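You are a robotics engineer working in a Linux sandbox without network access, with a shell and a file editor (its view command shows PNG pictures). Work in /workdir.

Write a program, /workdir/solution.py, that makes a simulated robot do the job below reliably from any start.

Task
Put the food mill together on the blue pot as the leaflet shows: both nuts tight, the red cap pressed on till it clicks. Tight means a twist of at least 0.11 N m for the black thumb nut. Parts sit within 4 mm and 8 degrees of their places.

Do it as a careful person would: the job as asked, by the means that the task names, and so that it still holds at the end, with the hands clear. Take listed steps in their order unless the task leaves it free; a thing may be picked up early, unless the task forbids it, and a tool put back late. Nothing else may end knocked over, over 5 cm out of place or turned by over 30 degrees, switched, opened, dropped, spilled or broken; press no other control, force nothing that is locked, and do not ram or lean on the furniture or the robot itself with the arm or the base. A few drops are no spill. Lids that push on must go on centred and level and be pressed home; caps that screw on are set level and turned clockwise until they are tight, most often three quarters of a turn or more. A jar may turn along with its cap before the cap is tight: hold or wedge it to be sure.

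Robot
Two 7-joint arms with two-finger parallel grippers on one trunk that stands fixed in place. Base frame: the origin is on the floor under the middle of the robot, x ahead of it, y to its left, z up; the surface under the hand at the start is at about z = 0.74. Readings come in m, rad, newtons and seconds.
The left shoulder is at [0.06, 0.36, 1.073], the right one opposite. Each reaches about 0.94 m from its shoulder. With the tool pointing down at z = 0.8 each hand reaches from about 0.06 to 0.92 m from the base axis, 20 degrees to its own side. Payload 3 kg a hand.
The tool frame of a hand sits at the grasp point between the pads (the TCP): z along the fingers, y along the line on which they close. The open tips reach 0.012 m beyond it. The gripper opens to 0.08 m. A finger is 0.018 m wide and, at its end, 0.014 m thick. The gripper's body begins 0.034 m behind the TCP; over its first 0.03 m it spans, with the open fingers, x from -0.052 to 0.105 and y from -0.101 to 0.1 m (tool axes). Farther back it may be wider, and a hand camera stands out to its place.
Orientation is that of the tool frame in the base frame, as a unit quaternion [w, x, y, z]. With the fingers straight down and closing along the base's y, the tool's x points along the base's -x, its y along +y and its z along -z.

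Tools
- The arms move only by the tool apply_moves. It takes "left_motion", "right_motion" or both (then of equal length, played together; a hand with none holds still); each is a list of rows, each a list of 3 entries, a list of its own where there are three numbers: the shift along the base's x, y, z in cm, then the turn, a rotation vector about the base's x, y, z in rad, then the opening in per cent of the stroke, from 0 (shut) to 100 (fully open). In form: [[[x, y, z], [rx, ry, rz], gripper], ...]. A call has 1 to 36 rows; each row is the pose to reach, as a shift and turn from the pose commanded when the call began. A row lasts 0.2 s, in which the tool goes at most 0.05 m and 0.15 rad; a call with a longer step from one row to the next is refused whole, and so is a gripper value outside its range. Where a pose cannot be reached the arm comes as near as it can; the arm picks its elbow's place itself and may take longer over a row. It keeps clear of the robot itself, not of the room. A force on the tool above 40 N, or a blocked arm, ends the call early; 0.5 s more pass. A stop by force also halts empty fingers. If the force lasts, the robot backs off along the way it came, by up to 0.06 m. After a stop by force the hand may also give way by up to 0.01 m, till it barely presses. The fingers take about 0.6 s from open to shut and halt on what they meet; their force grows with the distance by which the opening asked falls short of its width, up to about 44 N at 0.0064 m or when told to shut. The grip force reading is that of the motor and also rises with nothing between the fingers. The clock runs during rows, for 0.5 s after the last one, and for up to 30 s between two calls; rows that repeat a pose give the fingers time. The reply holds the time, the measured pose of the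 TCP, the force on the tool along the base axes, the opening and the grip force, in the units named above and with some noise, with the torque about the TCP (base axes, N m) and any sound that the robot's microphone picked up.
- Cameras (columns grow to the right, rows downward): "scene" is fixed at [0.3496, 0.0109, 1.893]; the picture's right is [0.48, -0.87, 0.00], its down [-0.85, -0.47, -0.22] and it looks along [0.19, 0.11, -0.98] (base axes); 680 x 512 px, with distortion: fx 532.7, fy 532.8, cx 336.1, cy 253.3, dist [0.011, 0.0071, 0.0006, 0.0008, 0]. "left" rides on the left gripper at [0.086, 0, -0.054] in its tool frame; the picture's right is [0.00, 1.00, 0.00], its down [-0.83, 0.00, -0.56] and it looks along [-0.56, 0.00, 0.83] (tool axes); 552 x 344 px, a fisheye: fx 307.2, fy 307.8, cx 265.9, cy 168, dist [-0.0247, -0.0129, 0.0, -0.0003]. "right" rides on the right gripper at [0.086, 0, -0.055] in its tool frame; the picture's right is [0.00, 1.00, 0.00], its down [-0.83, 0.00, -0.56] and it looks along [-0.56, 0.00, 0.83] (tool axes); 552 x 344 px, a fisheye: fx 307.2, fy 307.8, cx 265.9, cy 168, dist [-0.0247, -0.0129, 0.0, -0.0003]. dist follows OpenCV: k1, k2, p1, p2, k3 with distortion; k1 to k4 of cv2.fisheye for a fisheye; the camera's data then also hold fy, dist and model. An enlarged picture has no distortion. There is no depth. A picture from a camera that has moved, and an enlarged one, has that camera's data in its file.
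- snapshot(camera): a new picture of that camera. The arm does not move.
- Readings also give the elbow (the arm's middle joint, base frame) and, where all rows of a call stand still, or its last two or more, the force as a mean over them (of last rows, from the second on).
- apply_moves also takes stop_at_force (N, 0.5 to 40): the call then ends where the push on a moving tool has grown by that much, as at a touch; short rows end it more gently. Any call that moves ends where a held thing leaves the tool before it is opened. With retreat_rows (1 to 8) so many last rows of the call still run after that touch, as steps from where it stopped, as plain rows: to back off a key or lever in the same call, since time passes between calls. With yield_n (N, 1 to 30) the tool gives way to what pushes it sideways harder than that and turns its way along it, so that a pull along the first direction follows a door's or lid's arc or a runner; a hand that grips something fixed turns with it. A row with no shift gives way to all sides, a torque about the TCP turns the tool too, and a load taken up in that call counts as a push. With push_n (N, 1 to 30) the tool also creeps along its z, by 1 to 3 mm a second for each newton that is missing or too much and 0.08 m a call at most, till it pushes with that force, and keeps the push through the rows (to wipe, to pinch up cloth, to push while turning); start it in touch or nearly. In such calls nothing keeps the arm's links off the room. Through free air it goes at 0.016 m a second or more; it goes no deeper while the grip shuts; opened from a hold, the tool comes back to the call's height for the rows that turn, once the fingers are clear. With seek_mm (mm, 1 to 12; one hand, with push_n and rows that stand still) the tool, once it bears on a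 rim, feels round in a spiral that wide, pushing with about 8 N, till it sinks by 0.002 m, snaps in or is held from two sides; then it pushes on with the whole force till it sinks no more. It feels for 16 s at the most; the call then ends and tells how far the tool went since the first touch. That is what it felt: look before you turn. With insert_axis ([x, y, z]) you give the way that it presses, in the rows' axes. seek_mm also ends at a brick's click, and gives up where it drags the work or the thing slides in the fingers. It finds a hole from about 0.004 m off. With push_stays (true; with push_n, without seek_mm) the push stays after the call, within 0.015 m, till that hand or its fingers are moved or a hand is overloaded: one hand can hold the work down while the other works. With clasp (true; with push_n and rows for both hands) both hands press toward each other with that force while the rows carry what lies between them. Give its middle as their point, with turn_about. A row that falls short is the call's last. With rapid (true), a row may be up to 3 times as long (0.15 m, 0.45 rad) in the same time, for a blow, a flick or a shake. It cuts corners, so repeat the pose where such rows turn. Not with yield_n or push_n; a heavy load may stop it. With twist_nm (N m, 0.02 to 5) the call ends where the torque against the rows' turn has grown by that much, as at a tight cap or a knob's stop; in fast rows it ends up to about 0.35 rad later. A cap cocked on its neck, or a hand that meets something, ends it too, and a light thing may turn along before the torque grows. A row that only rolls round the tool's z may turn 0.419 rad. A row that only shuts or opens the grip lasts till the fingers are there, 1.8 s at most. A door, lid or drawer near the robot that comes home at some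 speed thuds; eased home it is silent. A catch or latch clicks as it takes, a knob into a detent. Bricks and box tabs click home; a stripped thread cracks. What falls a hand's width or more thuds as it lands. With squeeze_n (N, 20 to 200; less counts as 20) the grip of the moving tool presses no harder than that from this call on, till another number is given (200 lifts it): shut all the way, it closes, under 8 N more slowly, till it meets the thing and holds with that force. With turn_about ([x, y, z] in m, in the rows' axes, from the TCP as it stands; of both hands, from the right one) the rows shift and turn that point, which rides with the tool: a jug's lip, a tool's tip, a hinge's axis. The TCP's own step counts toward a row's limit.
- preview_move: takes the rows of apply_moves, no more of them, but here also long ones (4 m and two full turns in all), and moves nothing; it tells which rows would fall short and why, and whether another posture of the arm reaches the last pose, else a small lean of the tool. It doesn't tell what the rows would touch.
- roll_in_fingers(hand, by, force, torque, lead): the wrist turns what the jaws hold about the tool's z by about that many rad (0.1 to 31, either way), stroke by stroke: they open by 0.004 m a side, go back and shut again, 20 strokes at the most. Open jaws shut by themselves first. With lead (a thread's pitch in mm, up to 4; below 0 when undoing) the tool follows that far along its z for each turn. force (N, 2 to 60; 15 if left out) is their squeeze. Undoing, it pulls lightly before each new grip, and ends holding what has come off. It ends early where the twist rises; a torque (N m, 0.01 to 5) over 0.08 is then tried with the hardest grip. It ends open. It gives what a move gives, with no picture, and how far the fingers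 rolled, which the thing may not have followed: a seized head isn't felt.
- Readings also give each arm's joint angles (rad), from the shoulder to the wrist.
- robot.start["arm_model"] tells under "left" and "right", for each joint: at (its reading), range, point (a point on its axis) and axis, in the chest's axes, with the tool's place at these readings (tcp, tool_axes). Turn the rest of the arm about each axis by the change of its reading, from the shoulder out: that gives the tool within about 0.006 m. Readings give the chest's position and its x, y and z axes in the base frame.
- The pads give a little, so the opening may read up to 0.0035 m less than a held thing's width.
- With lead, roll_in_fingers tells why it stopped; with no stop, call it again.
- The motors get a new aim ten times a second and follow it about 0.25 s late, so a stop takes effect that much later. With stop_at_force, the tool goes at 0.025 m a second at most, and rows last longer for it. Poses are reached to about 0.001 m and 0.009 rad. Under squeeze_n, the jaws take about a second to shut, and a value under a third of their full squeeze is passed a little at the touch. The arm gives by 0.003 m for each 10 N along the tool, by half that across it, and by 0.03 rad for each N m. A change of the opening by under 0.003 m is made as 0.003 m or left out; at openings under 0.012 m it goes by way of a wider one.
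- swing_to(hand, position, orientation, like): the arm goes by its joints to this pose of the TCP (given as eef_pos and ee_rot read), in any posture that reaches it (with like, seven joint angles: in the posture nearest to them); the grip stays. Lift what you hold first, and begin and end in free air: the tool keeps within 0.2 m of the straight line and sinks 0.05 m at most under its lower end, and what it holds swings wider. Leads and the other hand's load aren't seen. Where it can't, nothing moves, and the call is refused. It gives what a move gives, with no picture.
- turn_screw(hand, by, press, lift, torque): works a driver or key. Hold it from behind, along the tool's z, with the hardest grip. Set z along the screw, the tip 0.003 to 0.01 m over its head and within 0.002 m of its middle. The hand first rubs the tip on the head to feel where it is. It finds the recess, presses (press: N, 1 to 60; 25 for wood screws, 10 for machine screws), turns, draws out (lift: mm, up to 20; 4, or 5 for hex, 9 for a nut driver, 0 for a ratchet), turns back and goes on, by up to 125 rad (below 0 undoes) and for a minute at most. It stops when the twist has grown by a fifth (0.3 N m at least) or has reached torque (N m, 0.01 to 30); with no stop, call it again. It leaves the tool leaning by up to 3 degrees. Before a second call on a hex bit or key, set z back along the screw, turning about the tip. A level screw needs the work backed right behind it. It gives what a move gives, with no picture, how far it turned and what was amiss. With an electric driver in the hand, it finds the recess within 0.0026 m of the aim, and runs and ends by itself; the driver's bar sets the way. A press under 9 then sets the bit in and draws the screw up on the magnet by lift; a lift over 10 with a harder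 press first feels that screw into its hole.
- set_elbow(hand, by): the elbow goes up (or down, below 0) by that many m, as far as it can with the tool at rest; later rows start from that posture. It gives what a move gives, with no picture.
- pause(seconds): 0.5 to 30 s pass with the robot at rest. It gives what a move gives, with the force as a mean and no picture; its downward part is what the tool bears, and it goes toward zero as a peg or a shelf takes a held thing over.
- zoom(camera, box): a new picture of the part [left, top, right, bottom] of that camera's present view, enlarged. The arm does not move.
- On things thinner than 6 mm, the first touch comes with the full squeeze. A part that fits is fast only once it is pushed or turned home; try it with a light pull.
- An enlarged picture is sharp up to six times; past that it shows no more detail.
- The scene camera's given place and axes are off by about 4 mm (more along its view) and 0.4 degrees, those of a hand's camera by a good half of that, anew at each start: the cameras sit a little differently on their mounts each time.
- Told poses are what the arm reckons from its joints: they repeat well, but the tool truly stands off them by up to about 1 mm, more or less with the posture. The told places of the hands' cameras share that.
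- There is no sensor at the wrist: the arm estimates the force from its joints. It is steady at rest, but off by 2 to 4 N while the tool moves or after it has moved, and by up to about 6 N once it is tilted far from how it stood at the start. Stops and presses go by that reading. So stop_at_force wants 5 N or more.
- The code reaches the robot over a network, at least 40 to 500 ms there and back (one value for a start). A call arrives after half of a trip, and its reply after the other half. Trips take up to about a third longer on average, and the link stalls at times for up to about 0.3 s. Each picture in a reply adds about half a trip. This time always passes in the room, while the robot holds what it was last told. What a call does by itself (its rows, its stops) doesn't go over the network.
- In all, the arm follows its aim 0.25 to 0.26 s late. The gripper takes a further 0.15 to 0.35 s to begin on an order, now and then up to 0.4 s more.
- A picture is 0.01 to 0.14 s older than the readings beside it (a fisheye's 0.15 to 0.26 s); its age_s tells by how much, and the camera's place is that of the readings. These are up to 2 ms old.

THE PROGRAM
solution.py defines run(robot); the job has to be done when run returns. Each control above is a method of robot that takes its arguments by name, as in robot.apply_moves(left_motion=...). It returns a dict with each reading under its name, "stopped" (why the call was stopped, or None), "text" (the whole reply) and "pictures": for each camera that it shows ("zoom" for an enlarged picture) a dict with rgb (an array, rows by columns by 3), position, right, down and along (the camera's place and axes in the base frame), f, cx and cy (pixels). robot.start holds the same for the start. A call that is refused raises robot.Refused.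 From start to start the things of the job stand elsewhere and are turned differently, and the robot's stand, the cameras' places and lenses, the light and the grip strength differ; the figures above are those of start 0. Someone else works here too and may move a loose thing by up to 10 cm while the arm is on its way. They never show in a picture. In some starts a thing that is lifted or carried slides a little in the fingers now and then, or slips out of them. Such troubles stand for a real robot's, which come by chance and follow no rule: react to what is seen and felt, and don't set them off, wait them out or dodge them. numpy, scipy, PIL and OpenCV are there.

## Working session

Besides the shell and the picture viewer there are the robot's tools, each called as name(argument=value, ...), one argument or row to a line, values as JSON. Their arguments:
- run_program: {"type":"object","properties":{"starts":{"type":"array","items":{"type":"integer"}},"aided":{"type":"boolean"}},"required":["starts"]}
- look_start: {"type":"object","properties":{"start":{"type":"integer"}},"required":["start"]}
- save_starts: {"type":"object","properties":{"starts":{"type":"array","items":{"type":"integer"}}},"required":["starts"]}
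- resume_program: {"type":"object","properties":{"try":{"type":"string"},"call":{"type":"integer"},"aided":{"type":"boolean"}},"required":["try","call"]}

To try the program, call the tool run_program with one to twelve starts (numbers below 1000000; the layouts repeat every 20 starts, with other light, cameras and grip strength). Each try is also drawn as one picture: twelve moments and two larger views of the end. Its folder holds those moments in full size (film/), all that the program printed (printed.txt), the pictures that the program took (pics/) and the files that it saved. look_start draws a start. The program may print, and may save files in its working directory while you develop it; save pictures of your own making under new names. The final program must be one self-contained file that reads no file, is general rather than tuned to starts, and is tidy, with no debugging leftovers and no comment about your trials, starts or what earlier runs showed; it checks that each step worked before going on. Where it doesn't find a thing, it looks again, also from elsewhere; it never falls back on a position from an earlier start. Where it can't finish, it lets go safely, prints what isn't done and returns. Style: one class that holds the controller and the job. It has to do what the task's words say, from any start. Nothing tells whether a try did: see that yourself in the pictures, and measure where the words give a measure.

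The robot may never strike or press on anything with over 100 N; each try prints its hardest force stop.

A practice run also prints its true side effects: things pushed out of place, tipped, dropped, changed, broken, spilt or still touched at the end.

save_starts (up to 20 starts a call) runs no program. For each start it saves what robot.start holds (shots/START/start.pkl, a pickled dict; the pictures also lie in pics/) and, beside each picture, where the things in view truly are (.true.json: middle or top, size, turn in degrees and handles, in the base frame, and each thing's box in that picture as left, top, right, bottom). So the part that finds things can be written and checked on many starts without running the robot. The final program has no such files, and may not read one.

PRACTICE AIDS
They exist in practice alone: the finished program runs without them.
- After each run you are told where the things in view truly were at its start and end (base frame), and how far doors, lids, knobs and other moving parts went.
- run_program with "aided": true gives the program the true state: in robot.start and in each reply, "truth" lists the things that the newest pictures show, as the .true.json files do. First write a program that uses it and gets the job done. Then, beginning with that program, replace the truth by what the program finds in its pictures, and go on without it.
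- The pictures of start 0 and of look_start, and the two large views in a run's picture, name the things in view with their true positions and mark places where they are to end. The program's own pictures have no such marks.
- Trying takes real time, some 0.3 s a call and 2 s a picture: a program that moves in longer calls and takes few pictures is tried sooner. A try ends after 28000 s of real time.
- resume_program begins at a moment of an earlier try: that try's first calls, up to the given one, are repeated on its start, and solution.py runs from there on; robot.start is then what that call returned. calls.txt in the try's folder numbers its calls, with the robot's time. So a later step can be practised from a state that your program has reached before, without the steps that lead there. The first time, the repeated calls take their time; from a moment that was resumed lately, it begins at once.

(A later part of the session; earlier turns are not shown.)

run_program(
  starts=[244,245,246,247,248,249,250,251,252,253,254,255],
)

```text
start 244: the program ran to its end; ended at 1093 s after 415 calls; force stops 0; side effects: none; picture: runs/063_start244/film.png
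truly, at the start (base frame, m): blue enamel pot middle [0.614, 0.187, 0.78], turned 11.0 degrees; mill hopper middle [0.576, 0.504, 0.788], turned -79.0 degrees; sieve disc middle [0.61, -0.19, 0.757], turned -90.0 degrees; mill paddle middle [0.61, -0.06, 0.794], turned -90.0 degrees; spacer sleeve middle [0.671, -0.31, 0.754], turned 52.0 degrees; cross bar middle [0.419, 0.455, 0.752], turned -102.0 degrees; mill crank middle [0.505, -0.164, 0.771], turned -90.0 degrees; black thumb nut middle [0.385, 0.128, 0.748], turned 58.0 degrees; black thumb nut middle [0.459, -0.084, 0.756], turned 37.0 degrees; red spindle cap middle [0.412, -0.153, 0.757], turned -119.0 degrees; paddle board middle [0.53, -0.125, 0.752], turned -90.0 degrees; food mill leaflet middle [0.903, 0.202, 0.873], turned -85.0 degrees
truly, at the end (base frame, m): blue enamel pot middle [0.613, 0.187, 0.78], turned 11.0 degrees; mill hopper middle [0.614, 0.187, 0.841], turned -126.0 degrees; sieve disc middle [0.614, 0.186, 0.812], turned -34.0 degrees; mill paddle middle [0.614, 0.187, 0.851], turned -125.0 degrees; spacer sleeve middle [0.614, 0.186, 0.845], turned 109.0 degrees; cross bar middle [0.614, 0.187, 0.864], turned -126.0 degrees; mill crank middle [0.64, 0.169, 0.89], turned -35.0 degrees; black thumb nut middle [0.672, 0.266, 0.876], turned 48.0 degrees; black thumb nut middle [0.557, 0.108, 0.876], turned 32.0 degrees; red spindle cap middle [0.615, 0.187, 0.893], turned -75.0 degrees; hopper board middle [0.532, 0.495, 0.744], turned -79.0 degrees
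the food mill is together

start 245: the program ran to its end; ended at 1264 s after 470 calls; force stops 0; side effects: none; picture: runs/063_start245/film.png
truly, at the start (base frame, m): blue enamel pot middle [0.673, 0.266, 0.78], turned -11.0 degrees; mill hopper middle [0.672, 0.522, 0.788], turned -95.0 degrees; sieve disc middle [0.743, -0.176, 0.757], turned -68.0 degrees; mill paddle middle [0.656, 0.082, 0.79], turned -133.0 degrees; spacer sleeve middle [0.532, 0.259, 0.754], turned 2.0 degrees; cross bar middle [0.546, 0.626, 0.752], turned -104.0 degrees; mill crank middle [0.635, -0.101, 0.771], turned 108.0 degrees; black thumb nut middle [0.458, 0.003, 0.748], turned 32.0 degrees; black thumb nut middle [0.548, 0.167, 0.748], turned -72.0 degrees; red spindle cap middle [0.788, 0.042, 0.757], turned -45.0 degrees; paddle board middle [0.661, -0.051, 0.752], turned -87.0 degrees; hopper board middle [0.628, 0.526, 0.744], turned -95.0 degrees
truly, at the end (base frame, m): blue enamel pot middle [0.674, 0.266, 0.78], turned -11.0 degrees; mill hopper middle [0.675, 0.266, 0.841], turned -122.0 degrees; sieve disc middle [0.674, 0.265, 0.812], turned -2.0 degrees; mill paddle middle [0.675, 0.265, 0.851], turned 58.0 degrees; spacer sleeve middle [0.675, 0.265, 0.845], turned -66.0 degrees; cross bar middle [0.675, 0.265, 0.864], turned -122.0 degrees; mill crank middle [0.702, 0.249, 0.891], turned -32.0 degrees; black thumb nut middle [0.622, 0.184, 0.876], turned 29.0 degrees; black thumb nut middle [0.727, 0.349, 0.876], turned -167.0 degrees; red spindle cap middle [0.676, 0.264, 0.891], turned -90.0 degrees; hopper board middle [0.628, 0.526, 0.744], turned -95.0 degrees
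disc: the disc slipped out of the fingers
the food mill is together

start 246: the program ran to its end; ended at 1841 s after 652 calls; force stops 0; side effects: none; picture: runs/063_start246/film.png
truly, at the start (base frame, m): blue enamel pot middle [0.565, 0.16, 0.78], turned -27.0 degrees; mill hopper middle [0.53, 0.447, 0.788], turned -115.0 degrees; sieve disc middle [0.607, -0.229, 0.757], turned 152.0 degrees; mill paddle middle [0.56, -0.06, 0.794], turned -90.0 degrees; spacer sleeve middle [0.327, 0.142, 0.754], turned -40.0 degrees; cross bar middle [0.344, 0.496, 0.752], turned 100.0 degrees; mill crank middle [0.439, -0.111, 0.771], turned -175.0 degrees; black thumb nut middle [0.308, -0.198, 0.752], turned -87.0 degrees; black thumb nut middle [0.653, -0.058, 0.748], turned 29.0 degrees; red spindle cap middle [0.569, -0.334, 0.749], turned 51.0 degrees; paddle board middle [0.48, -0.125, 0.752], turned -90.0 degrees; hopper board middle [0.478, 0.472, 0.744], turned -92.0 degrees; food mill leaflet middle [0.832, 0.17, 0.873], turned -76.0 degrees
truly, at the end (base frame, m): blue enamel pot middle [0.565, 0.16, 0.78], turned -27.0 degrees; mill hopper middle [0.566, 0.16, 0.841], turned -133.0 degrees; sieve disc middle [0.566, 0.161, 0.812], turned 175.0 degrees; mill paddle middle [0.567, 0.161, 0.851], turned -134.0 degrees; spacer sleeve middle [0.567, 0.16, 0.845], turned -62.0 degrees; cross bar middle [0.566, 0.161, 0.864], turned 46.0 degrees; mill crank middle [0.589, 0.14, 0.891], turned -44.0 degrees; black thumb nut middle [0.498, 0.089, 0.876], turned 103.0 degrees; black thumb nut middle [0.633, 0.232, 0.876], turned -5.0 degrees; red spindle cap middle [0.567, 0.16, 0.891], turned 96.0 degrees; hopper board middle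 [0.478, 0.472, 0.744], turned -92.0 degrees
nut 2: the nut 2 slipped out of the fingers
nut 2: the nut 2 doesn't stay in its place
the food mill is together

start 247: the program ran to its end; ended at 1100 s after 417 calls; force stops 0; side effects: none; picture: runs/063_start247/film.png
truly, at the start (base frame, m): blue enamel pot middle [0.524, 0.164, 0.78], turned 64.0 degrees; mill hopper middle [0.525, 0.435, 0.788], turned 69.0 degrees; sieve disc middle [0.557, -0.228, 0.757], turned -144.0 degrees; mill paddle middle [0.351, -0.3, 0.782], turned 69.0 degrees; spacer sleeve middle [0.37, -0.194, 0.762], turned 149.0 degrees; cross bar middle [0.335, 0.246, 0.749], turned -85.0 degrees; mill crank middle [0.479, -0.117, 0.771], turned 155.0 degrees; black thumb nut middle [0.387, 0.098, 0.748], turned -86.0 degrees; black thumb nut middle [0.525, -0.007, 0.756], turned -62.0 degrees; red spindle cap middle [0.305, -0.083, 0.757], turned -132.0 degrees; food mill leaflet middle [0.856, 0.19, 0.873], turned -84.0 degrees; paddle board middle [0.453, -0.128, 0.752], turned -87.0 degrees; hopper board middle [0.468, 0.466, 0.744], turned -87.0 degrees
truly, at the end (base frame, m): blue enamel pot middle [0.524, 0.163, 0.78], turned 64.0 degrees; mill hopper middle [0.524, 0.163, 0.841], turned 50.0 degrees; sieve disc middle [0.524, 0.164, 0.812], turned -116.0 degrees; mill paddle middle [0.524, 0.164, 0.851], turned 50.0 degrees; spacer sleeve middle [0.523, 0.164, 0.845], turned 153.0 degrees; cross bar middle [0.524, 0.164, 0.864], turned -130.0 degrees; mill crank middle [0.501, 0.184, 0.891], turned 140.0 degrees; black thumb nut middle [0.587, 0.238, 0.876], turned -177.0 degrees; black thumb nut middle [0.461, 0.088, 0.876], turned -85.0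 degrees; red spindle cap middle [0.523, 0.165, 0.891], turned -132.0 degrees; hopper board middle [0.468, 0.466, 0.744], turned -87.0 degrees
the food mill is together

start 248: the program ran to its end; ended at 1250 s after 522 calls; force stops 0; side effects: none; picture: runs/063_start248/film.png
truly, at the start (base frame, m): blue enamel pot middle [0.627, 0.224, 0.78], turned -16.0 degrees; mill hopper middle [0.683, 0.473, 0.788], turned -93.0 degrees; sieve disc middle [0.757, -0.195, 0.757], turned -173.0 degrees; mill paddle middle [0.772, -0.053, 0.791], turned 99.0 degrees; spacer sleeve middle [0.477, 0.138, 0.754], turned 121.0 degrees; cross bar middle [0.518, 0.586, 0.752], turned -69.0 degrees; mill crank middle [0.653, -0.039, 0.771], turned -102.0 degrees; black thumb nut middle [0.49, 0.188, 0.748], turned -172.0 degrees; black thumb nut middle [0.647, 0.05, 0.756], turned -27.0 degrees; red spindle cap middle [0.453, 0.037, 0.749], turned 101.0 degrees; paddle board middle [0.636, -0.079, 0.752], turned -92.0 degrees; hopper board middle [0.63, 0.513, 0.744], turned -89.0 degrees; food mill leaflet middle [0.95, 0.242, 0.873], turned -85.0 degrees
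truly, at the end (base frame, m): blue enamel pot middle [0.626, 0.223, 0.78], turned -16.0 degrees; mill hopper middle [0.628, 0.223, 0.841], turned -105.0 degrees; sieve disc middle [0.628, 0.223, 0.812], turned -112.0 degrees; mill paddle middle [0.628, 0.223, 0.851], turned 75.0 degrees; spacer sleeve middle [0.628, 0.223, 0.845], turned 16.0 degrees; cross bar middle [0.628, 0.223, 0.864], turned -105.0 degrees; mill crank middle [0.658, 0.215, 0.891], turned -15.0 degrees; black thumb nut middle [0.653, 0.318, 0.876], turned 109.0 degrees; black thumb nut middle [0.602, 0.129, 0.876], turned -89.0 degrees; red spindle cap middle [0.629, 0.223, 0.892], turned 133.0 degrees; hopper board middle [0.63, 0.513, 0.744], turned -89.0 degrees
bar: the bar won't go into its place
the food mill is together

start 249: the program ran to its end; ended at 1388 s after 521 calls; force stops 0; side effects: none; picture: runs/063_start249/film.png
truly, at the start (base frame, m): blue enamel pot middle [0.663, 0.233, 0.78], turned -69.0 degrees; mill hopper middle [0.642, 0.589, 0.788], turned -9.0 degrees; sieve disc middle [0.696, -0.198, 0.755], turned 99.0 degrees; mill paddle middle [0.77, 0.072, 0.789], turned -1.0 degrees; spacer sleeve middle [0.564, -0.135, 0.762], turned -108.0 degrees; cross bar middle [0.586, 0.4, 0.749], turned -171.0 degrees; mill crank middle [0.606, -0.025, 0.771], turned 69.0 degrees; black thumb nut middle [0.5, -0.04, 0.756], turned 41.0 degrees; black thumb nut middle [0.526, 0.171, 0.748], turned -66.0 degrees; red spindle cap middle [0.488, -0.102, 0.757], turned -36.0 degrees; hopper board middle [0.648, 0.552, 0.744], turned -86.0 degrees; paddle board middle [0.641, -0.041, 0.752], turned -96.0 degrees
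truly, at the end (base frame, m): blue enamel pot middle [0.663, 0.233, 0.78], turned -69.0 degrees; mill hopper middle [0.664, 0.234, 0.841], turned -89.0 degrees; sieve disc middle [0.663, 0.233, 0.812], turned -68.0 degrees; mill paddle middle [0.664, 0.233, 0.851], turned 92.0 degrees; spacer sleeve middle [0.665, 0.233, 0.845], turned -94.0 degrees; cross bar middle [0.664, 0.233, 0.864], turned -89.0 degrees; mill crank middle [0.695, 0.234, 0.89], turned 2.0 degrees; black thumb nut middle [0.665, 0.136, 0.876], turned 58.0 degrees; black thumb nut middle [0.662, 0.332, 0.876], turned -132.0 degrees; red spindle cap middle [0.666, 0.233, 0.892], turned -6.0 degrees; hopper board middle [0.648, 0.552, 0.744], turned -86.0 degrees
bar: the bar slipped out of the fingers
crank: the crank slipped out of the fingers
the food mill is together

start 250: the program ran to its end; ended at 1221 s after 469 calls; force stops 0; side effects: none; picture: runs/063_start250/film.png
truly, at the start (base frame, m): blue enamel pot middle [0.602, 0.101, 0.78], turned -39.0 degrees; mill hopper middle [0.585, 0.418, 0.788], turned -94.0 degrees; sieve disc middle [0.6, -0.284, 0.757], turned 92.0 degrees; mill paddle middle [0.582, -0.062, 0.79], turned -93.0 degrees; spacer sleeve middle [0.459, 0.082, 0.754], turned 77.0 degrees; cross bar middle [0.419, 0.393, 0.752], turned 84.0 degrees; mill crank middle [0.505, -0.214, 0.771], turned -90.0 degrees; black thumb nut middle [0.434, 0.019, 0.748], turned 160.0 degrees; black thumb nut middle [0.406, 0.11, 0.748], turned 87.0 degrees; red spindle cap middle [0.463, -0.293, 0.757], turned 148.0 degrees; paddle board middle [0.53, -0.175, 0.752], turned -90.0 degrees; food mill leaflet middle [0.893, 0.119, 0.873], turned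 -98.0 degrees; hopper board middle [0.54, 0.421, 0.744], turned -94.0 degrees; fresh pasta sheet middle [1.005, -0.24, 0.768], its own corners [[0.939, -0.144, 0.766], [0.939, -0.334, 0.766], [1.069, -0.331, 0.767], [1.069, -0.147, 0.767]], 100% lying open
truly, at the end (base frame, m): blue enamel pot middle [0.602, 0.1, 0.78], turned -39.0 degrees; mill hopper middle [0.602, 0.1, 0.841], turned -120.0 degrees; sieve disc middle [0.602, 0.1, 0.812], turned -146.0 degrees; mill paddle middle [0.602, 0.1, 0.851], turned -120.0 degrees; spacer sleeve middle [0.602, 0.1, 0.845], turned 148.0 degrees; cross bar middle [0.602, 0.1, 0.864], turned 61.0 degrees; mill crank middle [0.629, 0.084, 0.891], turned -30.0 degrees; black thumb nut middle [0.553, 0.015, 0.876], turned 168.0 degrees; black thumb nut middle [0.651, 0.186, 0.876], turned 3.0 degrees; red spindle cap middle [0.603, 0.1, 0.891], turned 174.0 degrees; hopper board middle [0.54, 0.421, 0.744], turned -94.0 degrees
disc: the disc slipped out of the fingers
the food mill is together

start 251: the program ran to its end; ended at 1213 s after 490 calls; force stops 0; side effects: none; picture: runs/063_start251/film.png
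truly, at the start (base frame, m): blue enamel pot middle [0.749, 0.263, 0.78], turned -141.0 degrees; mill hopper middle [0.699, 0.545, 0.788], turned -89.0 degrees; sieve disc middle [0.79, -0.262, 0.754], turned -26.0 degrees; mill paddle middle [0.811, 0.051, 0.787], turned -60.0 degrees; spacer sleeve middle [0.702, 0.119, 0.754], turned -56.0 degrees; cross bar middle [0.557, 0.517, 0.752], turned 82.0 degrees; mill crank middle [0.704, -0.098, 0.771], turned 93.0 degrees; black thumb nut middle [0.587, 0.06, 0.752], turned 179.0 degrees; black thumb nut middle [0.534, 0.142, 0.748], turned 46.0 degrees; red spindle cap middle [0.616, -0.21, 0.757], turned -157.0 degrees; paddle board middle [0.714, -0.098, 0.752], turned -93.0 degrees; hopper board middle [0.654, 0.544, 0.744], turned -89.0 degrees
truly, at the end (base frame, m): blue enamel pot middle [0.749, 0.262, 0.78], turned -142.0 degrees; mill hopper middle [0.751, 0.263, 0.841], turned -119.0 degrees; sieve disc middle [0.751, 0.262, 0.812], turned 2.0 degrees; mill paddle middle [0.752, 0.262, 0.851], turned -118.0 degrees; spacer sleeve middle [0.752, 0.262, 0.845], turned -178.0 degrees; cross bar middle [0.751, 0.262, 0.864], turned 61.0 degrees; mill crank middle [0.779, 0.247, 0.89], turned -28.0 degrees; black thumb nut middle [0.703, 0.177, 0.876], turned 147.0 degrees; black thumb nut middle [0.799, 0.348, 0.876], turned 42.0 degrees; red spindle cap middle [0.753, 0.262, 0.892], turned -161.0 degrees; hopper board middle [0.654, 0.544, 0.744], turned -89.0 degrees
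disc: the disc slipped out of the fingers
the food mill is together

start 252: the program ran to its end; ended at 1210 s after 479 calls; force stops 0; side effects: none; picture: runs/063_start252/film.png
truly, at the start (base frame, m): blue enamel pot middle [0.575, 0.253, 0.78], turned 17.0 degrees; mill hopper middle [0.632, 0.483, 0.788], turned -3.0 degrees; sieve disc middle [0.459, -0.105, 0.757], turned 155.0 degrees; mill paddle middle [0.685, 0.094, 0.784], turned 86.0 degrees; spacer sleeve middle [0.776, -0.183, 0.754], turned -178.0 degrees; cross bar middle [0.487, 0.644, 0.752], turned -103.0 degrees; mill crank middle [0.565, -0.028, 0.771], turned -115.0 degrees; black thumb nut middle [0.433, 0.148, 0.748], turned -50.0 degrees; black thumb nut middle [0.733, 0.158, 0.748], turned -16.0 degrees; red spindle cap middle [0.446, -0.292, 0.749], turned 155.0 degrees; paddle board middle [0.58, -0.075, 0.752], turned -90.0 degrees; hopper board middle [0.584, 0.528, 0.744], turned -101.0 degrees
truly, at the end (base frame, m): blue enamel pot middle [0.575, 0.253, 0.78], turned 17.0 degrees; mill hopper middle [0.574, 0.253, 0.841], turned -87.0 degrees; sieve disc middle [0.574, 0.252, 0.812], turned -161.0 degrees; mill paddle middle [0.574, 0.252, 0.851], turned -87.0 degrees; spacer sleeve middle [0.574, 0.252, 0.845], turned -178.0 degrees; cross bar middle [0.574, 0.252, 0.864], turned 93.0 degrees; mill crank middle [0.605, 0.254, 0.891], turned 3.0 degrees; black thumb nut middle [0.57, 0.35, 0.876], turned -145.0 degrees; black thumb nut middle [0.579, 0.155, 0.876], turned -85.0 degrees; red spindle cap middle [0.575, 0.252, 0.891], turned -145.0 degrees; hopper board middle [0.585, 0.527, 0.744], turned -101.0 degrees
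nut 1: the nut 1 is no longer where it was
the food mill is together

start 253: the program ran to its end; ended at 1287 s after 532 calls; force stops 0; side effects: none; picture: runs/063_start253/film.png
truly, at the start (base frame, m): blue enamel pot middle [0.66, 0.224, 0.78], turned -166.0 degrees; mill hopper middle [0.589, 0.491, 0.788], turned -89.0 degrees; sieve disc middle [0.726, -0.215, 0.757], turned 157.0 degrees; mill paddle middle [0.451, -0.082, 0.791], turned 94.0 degrees; spacer sleeve middle [0.532, 0.06, 0.754], turned 119.0 degrees; cross bar middle [0.44, 0.563, 0.752], turned -95.0 degrees; mill crank middle [0.558, -0.124, 0.771], turned -123.0 degrees; black thumb nut middle [0.463, 0.109, 0.748], turned 41.0 degrees; black thumb nut middle [0.491, 0.194, 0.748], turned -155.0 degrees; red spindle cap middle [0.507, -0.299, 0.749], turned 47.0 degrees; paddle board middle [0.58, -0.125, 0.752], turned -90.0 degrees; hopper board middle [0.544, 0.49, 0.744], turned -89.0 degrees
truly, at the end (base frame, m): blue enamel pot middle [0.66, 0.224, 0.78], turned -166.0 degrees; mill hopper middle [0.66, 0.224, 0.841], turned -105.0 degrees; sieve disc middle [0.66, 0.223, 0.812], turned -112.0 degrees; mill paddle middle [0.66, 0.224, 0.851], turned 73.0 degrees; spacer sleeve middle [0.66, 0.224, 0.845], turned 42.0 degrees; cross bar middle [0.66, 0.224, 0.864], turned -105.0 degrees; mill crank middle [0.689, 0.215, 0.891], turned -17.0 degrees; black thumb nut middle [0.686, 0.318, 0.876], turned 48.0 degrees; black thumb nut middle [0.634, 0.129, 0.876], turned 123.0 degrees; red spindle cap middle [0.661, 0.223, 0.891], turned -167.0 degrees; hopper board middle [0.544, 0.49, 0.744], turned -89.0 degrees
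disc: the disc slipped out of the fingers
crank: the crank slipped out of the fingers
the food mill is together

start 254: the program ran to its end; ended at 1210 s after 472 calls; force stops 0; side effects: none; picture: runs/063_start254/film.png
truly, at the start (base frame, m): blue enamel pot middle [0.584, 0.187, 0.78], turned 166.0 degrees; mill hopper middle [0.575, 0.472, 0.788], turned 33.0 degrees; sieve disc middle [0.673, -0.085, 0.757], turned -120.0 degrees; mill paddle middle [0.354, -0.172, 0.787], turned 30.0 degrees; spacer sleeve middle [0.811, -0.04, 0.754], turned -35.0 degrees; cross bar middle [0.381, 0.493, 0.751], turned -76.0 degrees; mill crank middle [0.484, -0.091, 0.771], turned -70.0 degrees; black thumb nut middle [0.452, 0.3, 0.748], turned 119.0 degrees; black thumb nut middle [0.358, 0.132, 0.748], turned 24.0 degrees; red spindle cap middle [0.456, -0.191, 0.757], turned 93.0 degrees; paddle board middle [0.53, -0.075, 0.752], turned -90.0 degrees
truly, at the end (base frame, m): blue enamel pot middle [0.585, 0.186, 0.78], turned 166.0 degrees; mill hopper middle [0.586, 0.187, 0.841], turned 51.0 degrees; sieve disc middle [0.586, 0.186, 0.812], turned -103.0 degrees; mill paddle middle [0.587, 0.186, 0.85], turned 52.0 degrees; spacer sleeve middle [0.586, 0.186, 0.845], turned -9.0 degrees; cross bar middle [0.586, 0.187, 0.864], turned -128.0 degrees; mill crank middle [0.611, 0.168, 0.891], turned -38.0 degrees; black thumb nut middle [0.647, 0.263, 0.876], turned 76.0 degrees; black thumb nut middle [0.525, 0.11, 0.876], turned 0.0 degrees; red spindle cap middle [0.587, 0.186, 0.891], turned 137.0 degrees; hopper board middle [0.536, 0.507, 0.744], turned -89.0 degrees
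sleeve: the sleeve is no longer where it was
the food mill is together

start 255: the program ran to its end; ended at 1112 s after 445 calls; force stops 0; side effects: none; picture: runs/063_start255/film.png
truly, at the start (base frame, m): blue enamel pot middle [0.669, 0.116, 0.78], turned 168.0 degrees; mill hopper middle [0.681, 0.409, 0.788], turned -90.0 degrees; sieve disc middle [0.787, -0.238, 0.756], turned -146.0 degrees; mill paddle middle [0.509, 0.005, 0.783], turned -175.0 degrees; spacer sleeve middle [0.603, -0.393, 0.754], turned 91.0 degrees; cross bar middle [0.483, 0.308, 0.751], turned -99.0 degrees; mill crank middle [0.594, -0.272, 0.771], turned -26.0 degrees; black thumb nut middle [0.54, -0.201, 0.756], turned -159.0 degrees; black thumb nut middle [0.743, -0.054, 0.748], turned -92.0 degrees; red spindle cap middle [0.68, -0.154, 0.757], turned -44.0 degrees; paddle board middle [0.63, -0.225, 0.752], turned -90.0 degrees; hopper board middle [0.636, 0.409, 0.744], turned -90.0 degrees; food mill leaflet middle [0.916, 0.096, 0.873], turned -93.0 degrees
truly, at the end (base frame, m): blue enamel pot middle [0.669, 0.116, 0.78], turned 168.0 degrees; mill hopper middle [0.669, 0.115, 0.841], turned -127.0 degrees; sieve disc middle [0.669, 0.115, 0.812], turned -116.0 degrees; mill paddle middle [0.669, 0.116, 0.851], turned 53.0 degrees; spacer sleeve middle [0.668, 0.115, 0.845], turned 150.0 degrees; cross bar middle [0.669, 0.116, 0.864], turned -127.0 degrees; mill crank middle [0.644, 0.135, 0.89], turned 143.0 degrees; black thumb nut middle [0.61, 0.037, 0.876], turned -174.0 degrees; black thumb nut middle [0.727, 0.194, 0.876], turned -175.0 degrees; red spindle cap middle [0.668, 0.116, 0.892], turned -104.0 degrees
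the food mill is together
```

```bash
cd /workdir && ls runs/063_start246; cat dev/lg.sh; for s in 244 245 246 247 248 249 250 251 252 253 254 255; do echo "== $s"; grep -ciE "click" runs/063_start$s/calls.txt; grep -iE "thud|crack" runs/063_start$s/calls.txt | cut -c1-160 | head -5; done; grep -n "roll_in" runs/063_start246/calls.txt | cut -c1-260
```

```text
calls.txt
film
film.png
pics
printed.txt
solution.py
#!/bin/bash
# lg.sh run pattern before after
grep -n -B${3:-8} -A${4:-8} -m${5:-1} -E "$2" /workdir/runs/$1/log.txt | sed -E "s/\{'stop_at_force': ([0-9]+)\}/sf\1/; s/ T\.tilt/ Tt/; s/ T\.yaw/ Ty/; s/ [0-9.]+s$//; s/ +/ /g" | cut -c1-${W:-250}
== 244
0
== 245
0
== 246
0
== 247
0
== 248
0
== 249
0
== 250
0
== 251
0
== 252
0
== 253
0
== 254
0
== 255
0
281:281 609.5 s roll_in_fingers
282:282 672.1 s roll_in_fingers
283:283 708.2 s roll_in_fingers
284:284 720.5 s roll_in_fingers
562:562 1555.1 s roll_in_fingers
563:563 1618.3 s roll_in_fingers
564:564 1654.1 s roll_in_fingers
565:565 1666.7 s roll_in_fingers
```

View /workdir/runs/063_start246/film.png

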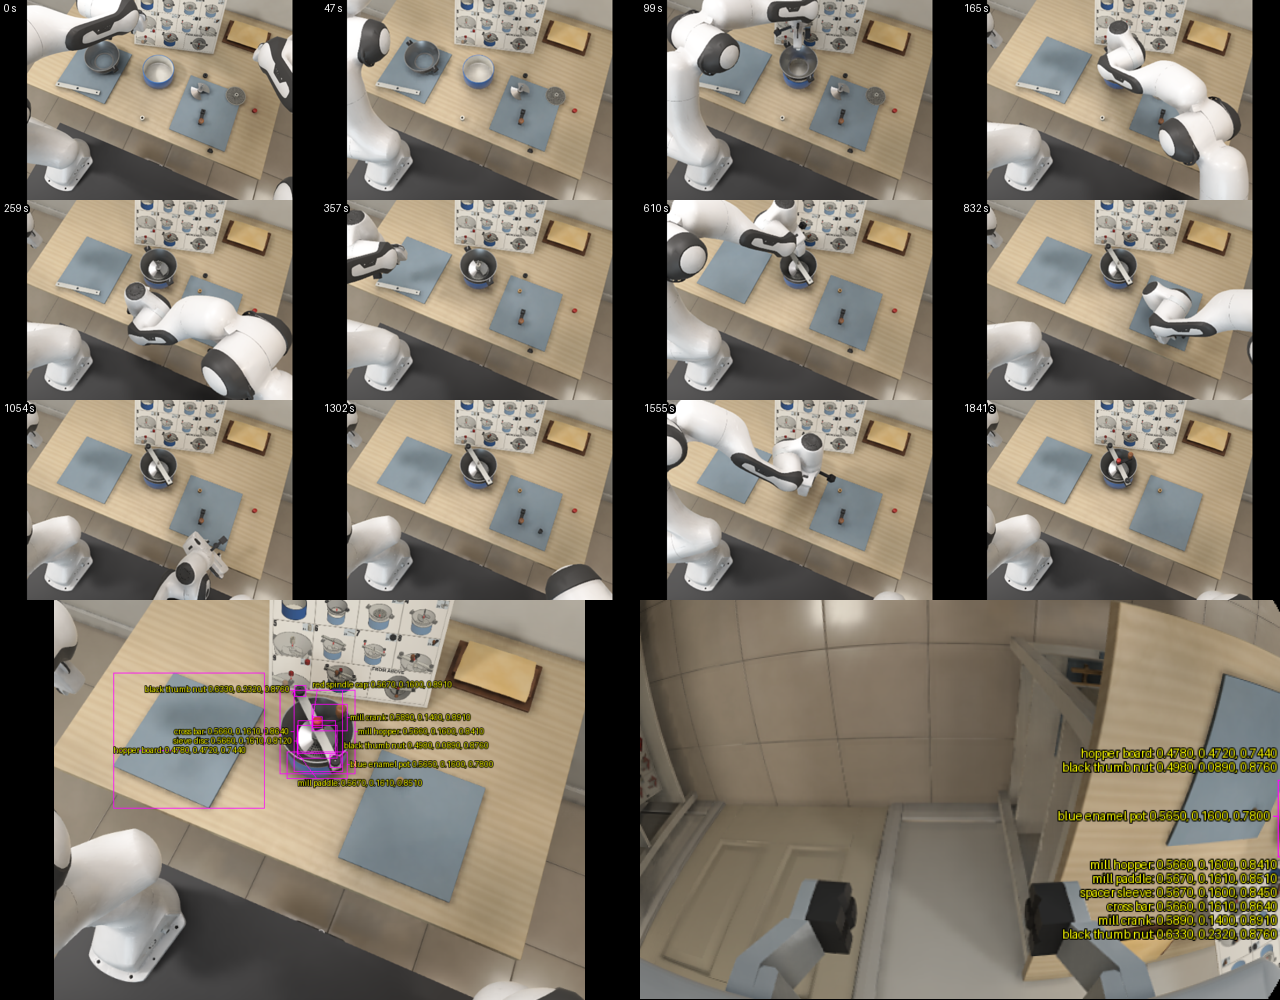

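```bash
cd /workdir && grep -nE "click|twist|torque|def (tighten|screw|inspect|press|run|work|assemble)" solution.py; echo; sed -n '/def tighten/,/^    def [a-z_]*(/p' solution.py; tail -110 solution.py
```

```text
843:        self.clicked = False
861:        self.clicked |= any(sound in str(self.reply.get("heard")) for sound in ("click", "snap"))
945:    def twisted(self, hand):
953:        if self.twisted(hand):
1047:    def inspect(self, name):
1349:        self.clicked = False
1463:            for hand in filter(self.twisted, SIDES):
1510:    def tighten(self, name):
1511:        """Screw a nut down until the torque no longer turns it, and see that it bears on the bar."""
1517:        twists = 0
1519:            self.reply = self.robot.roll_in_fingers(hand=hand, by=20, force=15, torque=NUT_TORQUE, lead=1)
1521:            twists = twists + 1 if "torque asked" in stopped else 0
1522:            if twists == 2 or (stopped and not twists):
1526:        if twists < 2:
1533:    def press_cap(self, name):
1534:        """Press the cap down with the shut finger tips, harder each time, until it clicks."""
1540:            if self.clicked:
1545:        if not self.sits(name, (3.7 if self.clicked else 1) * MM):
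1546:            raise RuntimeError("the cap hasn't clicked home")
1602:    def assemble(self):
1611:def run(robot):

    def tighten(self, name):
        """Screw a nut down until the torque no longer turns it, and see that it bears on the bar."""
        spec = STEPS[name]
        hand, grasp = self.upright_grasp(name, spec.grip, spec.width + FINGER_PLAY)
        self.openings[hand] = 0.06
        self.look_around(hand, [name], lambda side: self.over(name, grasp, 28 * MM))
        self.close_on(name, hand, self.over(name, grasp), spec.width)
        twists = 0
        for _ in range(6):
            self.reply = self.robot.roll_in_fingers(hand=hand, by=20, force=15, torque=NUT_TORQUE, lead=1)
            stopped = self.reply["stopped"] or ""
            twists = twists + 1 if "torque asked" in stopped else 0
            if twists == 2 or (stopped and not twists):
                break
        self.let_go(name, hand)
        self.find_mill()
        if twists < 2:
            raise RuntimeError(f"{name} isn't tight yet")
        self.at[name] = at_height(self.at[name], self.seat(name)[2, 3])
        self.look_around(hand, [name], lambda side: self.over(name, grasp, 28 * MM))
        if not self.sits(name, 2 * MM):
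            raise RuntimeError(f"{name} doesn't bear on the bar")

    def press_cap(self, name):
        self.openings[hand] = 0.05
        self.look_around(hand, ("hopper", "paddle"), lambda side: self.over("paddle", grasp, PICK_GAP))
        if length(self.eccentricity(self.at["paddle"])) > 0.5 * MM:
            self.close_on("paddle", hand, self.over("paddle", grasp), 6.6 * MM)
            self.drag_to_middle(hand, self.at["paddle"])
            self.let_go("paddle", hand)

    def tighten(self, name):
        """Screw a nut down until the torque no longer turns it, and see that it bears on the bar."""
        spec = STEPS[name]
        hand, grasp = self.upright_grasp(name, spec.grip, spec.width + FINGER_PLAY)
        self.openings[hand] = 0.06
        self.look_around(hand, [name], lambda side: self.over(name, grasp, 28 * MM))
        self.close_on(name, hand, self.over(name, grasp), spec.width)
        twists = 0
        for _ in range(6):
            self.reply = self.robot.roll_in_fingers(hand=hand, by=20, force=15, torque=NUT_TORQUE, lead=1)
            stopped = self.reply["stopped"] or ""
            twists = twists + 1 if "torque asked" in stopped else 0
            if twists == 2 or (stopped and not twists):
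                break
        self.let_go(name, hand)
        self.find_mill()
        if twists < 2:
            raise RuntimeError(f"{name} isn't tight yet")
        self.at[name] = at_height(self.at[name], self.seat(name)[2, 3])
        self.look_around(hand, [name], lambda side: self.over(name, grasp, 28 * MM))
        if not self.sits(name, 2 * MM):
            raise RuntimeError(f"{name} doesn't bear on the bar")

    def press_cap(self, name):
        """Press the cap down with the shut finger tips, harder each time, until it clicks."""
        hand, grasp = self.upright_grasp(name, shape_of(name).height + FINGER_TIP, 0)
        self.openings[hand] = 0
        for force in CAP_FORCES:
            self.travel(hand, self.over(name, grasp, 8 * MM))
            self.feel(hand, self.over(name, grasp, -15 * MM), force)
            if self.clicked:
                break
        self.travel(hand, self.over(name, grasp, PICK_GAP), settle=0)
        self.openings[hand] = 0.06
        self.look_around(hand, [name], lambda side: self.over(name, grasp, PICK_GAP))
        if not self.sits(name, (3.7 if self.clicked else 1) * MM):
            raise RuntimeError("the cap hasn't clicked home")

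    def free_hands(self):
        """Put a load on a free spot, or else back where it was, and open the fingers."""
        load = self.load
        if load and self.width(load.hand) > STEPS[load.name].width / 2:
            foot = np.r_[load.origin[:2, 3], carry(load.origin, shape_of(load.name).cloud)[:, 2].min()]
            rests = (shift(*np.r_[spot, TABLE] - foot) @ load.origin
                     for _, spot in self.resting_spots(load.name, load.origin))
            self.set_down(next((rest for rest in rests if self.has_room(load.hand, rest @ inverse(load.pose), load)),
                               load.origin))
        elif load:
            fell = self.tool(load.hand) @ load.pose
            seat = self.seat(load.name, yaw_of(fell))
            self.load, self.at[load.name] = None, seat if apart(fell, seat) < 0.08 else load.origin
        for hand in SIDES:
            if self.openings[hand] == 0:
                self.set_opening(hand, self.width(hand) + 30 * MM)

    def recover(self):
        self.free_hands()
        self.find_mill()

    def do_step(self, name):
        """Find the pot, or fit a part and make it fast."""
        if name == "pot":
            self.survey()
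            self.locate(name)
            self.seated.append(name)
            return
        self.install(name)
        if kind_of(name) == "nut":
            self.tighten(name)
        if name == "cap":
            self.press_cap(name)

    def persist(self, name):
        """Try a step until it has worked; false if it never does."""
        for attempt in range(12):
            try:
                if attempt:
                    self.recover()
                self.do_step(name)
                return True
            except (RuntimeError, self.robot.Refused) as trouble:
                print(f"{name}: {trouble}")
        return False

    def withdraw(self):
        """Put down whatever is still held, and take both hands away."""
        for action in (self.free_hands, lambda: self.park("left"), lambda: self.park("right")):
            try:
                action()
            except (RuntimeError, self.robot.Refused) as trouble:
                print(f"taking the hands away: {trouble}")

    def assemble(self):
        """Do the steps in their order, as far as they can be done."""
        steps = ["pot", *STEPS]
        while steps and self.persist(steps[0]):
            steps.pop(0)
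        self.withdraw()
        print("not done: " + ", ".join(steps) if steps else "the food mill is together")


def run(robot):
    FoodMill(robot).assemble()
```

```bash
cd /workdir && ls runs/063_start244/film | tail -5; python - <<'E'
from PIL import Image, ImageDraw
W=Image.new("RGB",(4*400,3*300))
for i,s in enumerate(range(244,256)):
    im=Image.open(f"runs/063_start{s}/film.png").convert("RGB")
    t=im.crop((987,400,1253,600)).resize((400,300),Image.LANCZOS)
    ImageDraw.Draw(t).text((4,286),str(s),fill=(255,255,0))
    W.paste(t,((i%4)*400,(i//4)*300))
W.save("pics/ends_063.png")
E
```

```text
07_374s.png
08_474s.png
09_806s.png
10_965s.png
11_1093s.png
```

View /workdir/pics/ends_063.png

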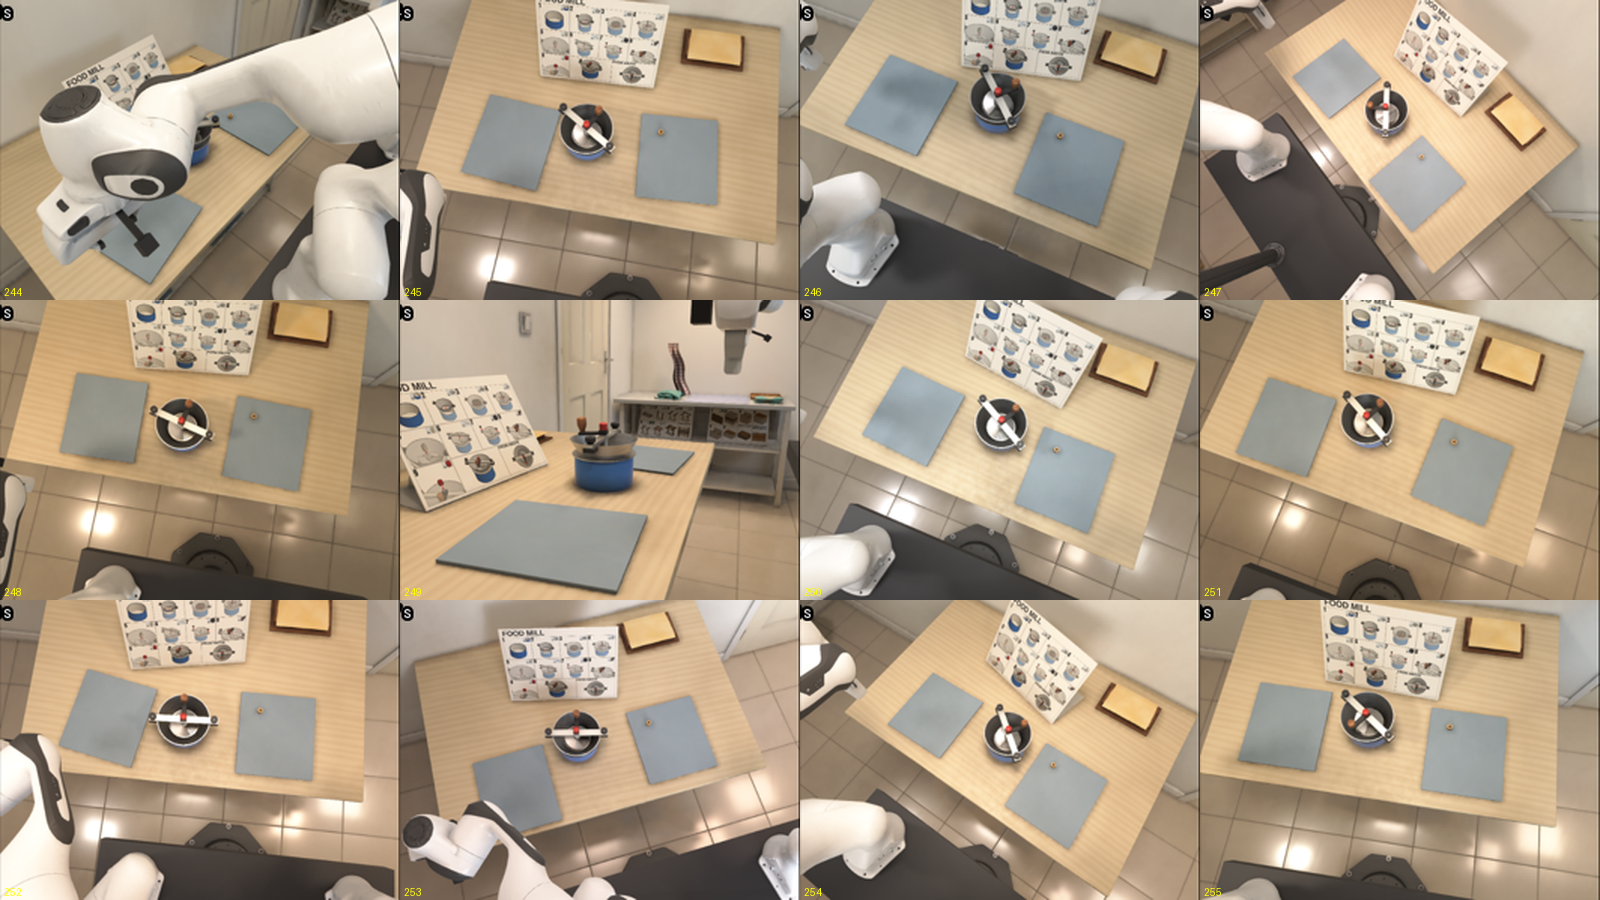

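```bash
cd /workdir && grep -n "NUT_TORQUE =\|CAP_FORCES =" solution.py; for s in $(seq 232 243); do echo "$s: $(tr '\n' ';' < runs/055_start$s/printed.txt)"; done; for s in $(seq 244 255); do echo "$s: $(tr '\n' ';' < runs/063_start$s/printed.txt) rolls=$(grep -c roll_in runs/063_start$s/calls.txt)"; cmp -s runs/063_start$s/solution.py solution.py || echo DIFFERENT; done
```

```text
734:NUT_TORQUE = 0.2
735:CAP_FORCES = (14, 22, 30)
232: the food mill is together;
233: the food mill is together;
234: nut 2: nut 2 isn't tight yet;the food mill is together;
235: crank: the crank slipped out of the fingers;crank: the crank is no longer where it was;crank: the crank slipped out of the fingers;the food mill is together;
236: the food mill is together;
237: disc: the disc slipped out of the fingers;sleeve: the sleeve is no longer where it was;the food mill is together;
238: the food mill is together;
239: the food mill is together;
240: the food mill is together;
241: the food mill is together;
242: bar: the bar won't go into its place;the food mill is together;
243: the food mill is together;
244: the food mill is together; rolls=8
245: disc: the disc slipped out of the fingers;the food mill is together; rolls=8
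246: nut 2: the nut 2 slipped out of the fingers;nut 2: the nut 2 doesn't stay in its place;the food mill is together; rolls=8
247: the food mill is together; rolls=8
248: bar: the bar won't go into its place;the food mill is together; rolls=8
249: bar: the bar slipped out of the fingers;crank: the crank slipped out of the fingers;the food mill is together; rolls=8
250: disc: the disc slipped out of the fingers;the food mill is together; rolls=8
251: disc: the disc slipped out of the fingers;the food mill is together; rolls=8
252: nut 1: the nut 1 is no longer where it was;the food mill is together; rolls=8
253: disc: the disc slipped out of the fingers;crank: the crank slipped out of the fingers;the food mill is together; rolls=8
254: sleeve: the sleeve is no longer where it was;the food mill is together; rolls=8
255: the food mill is together; rolls=8
```

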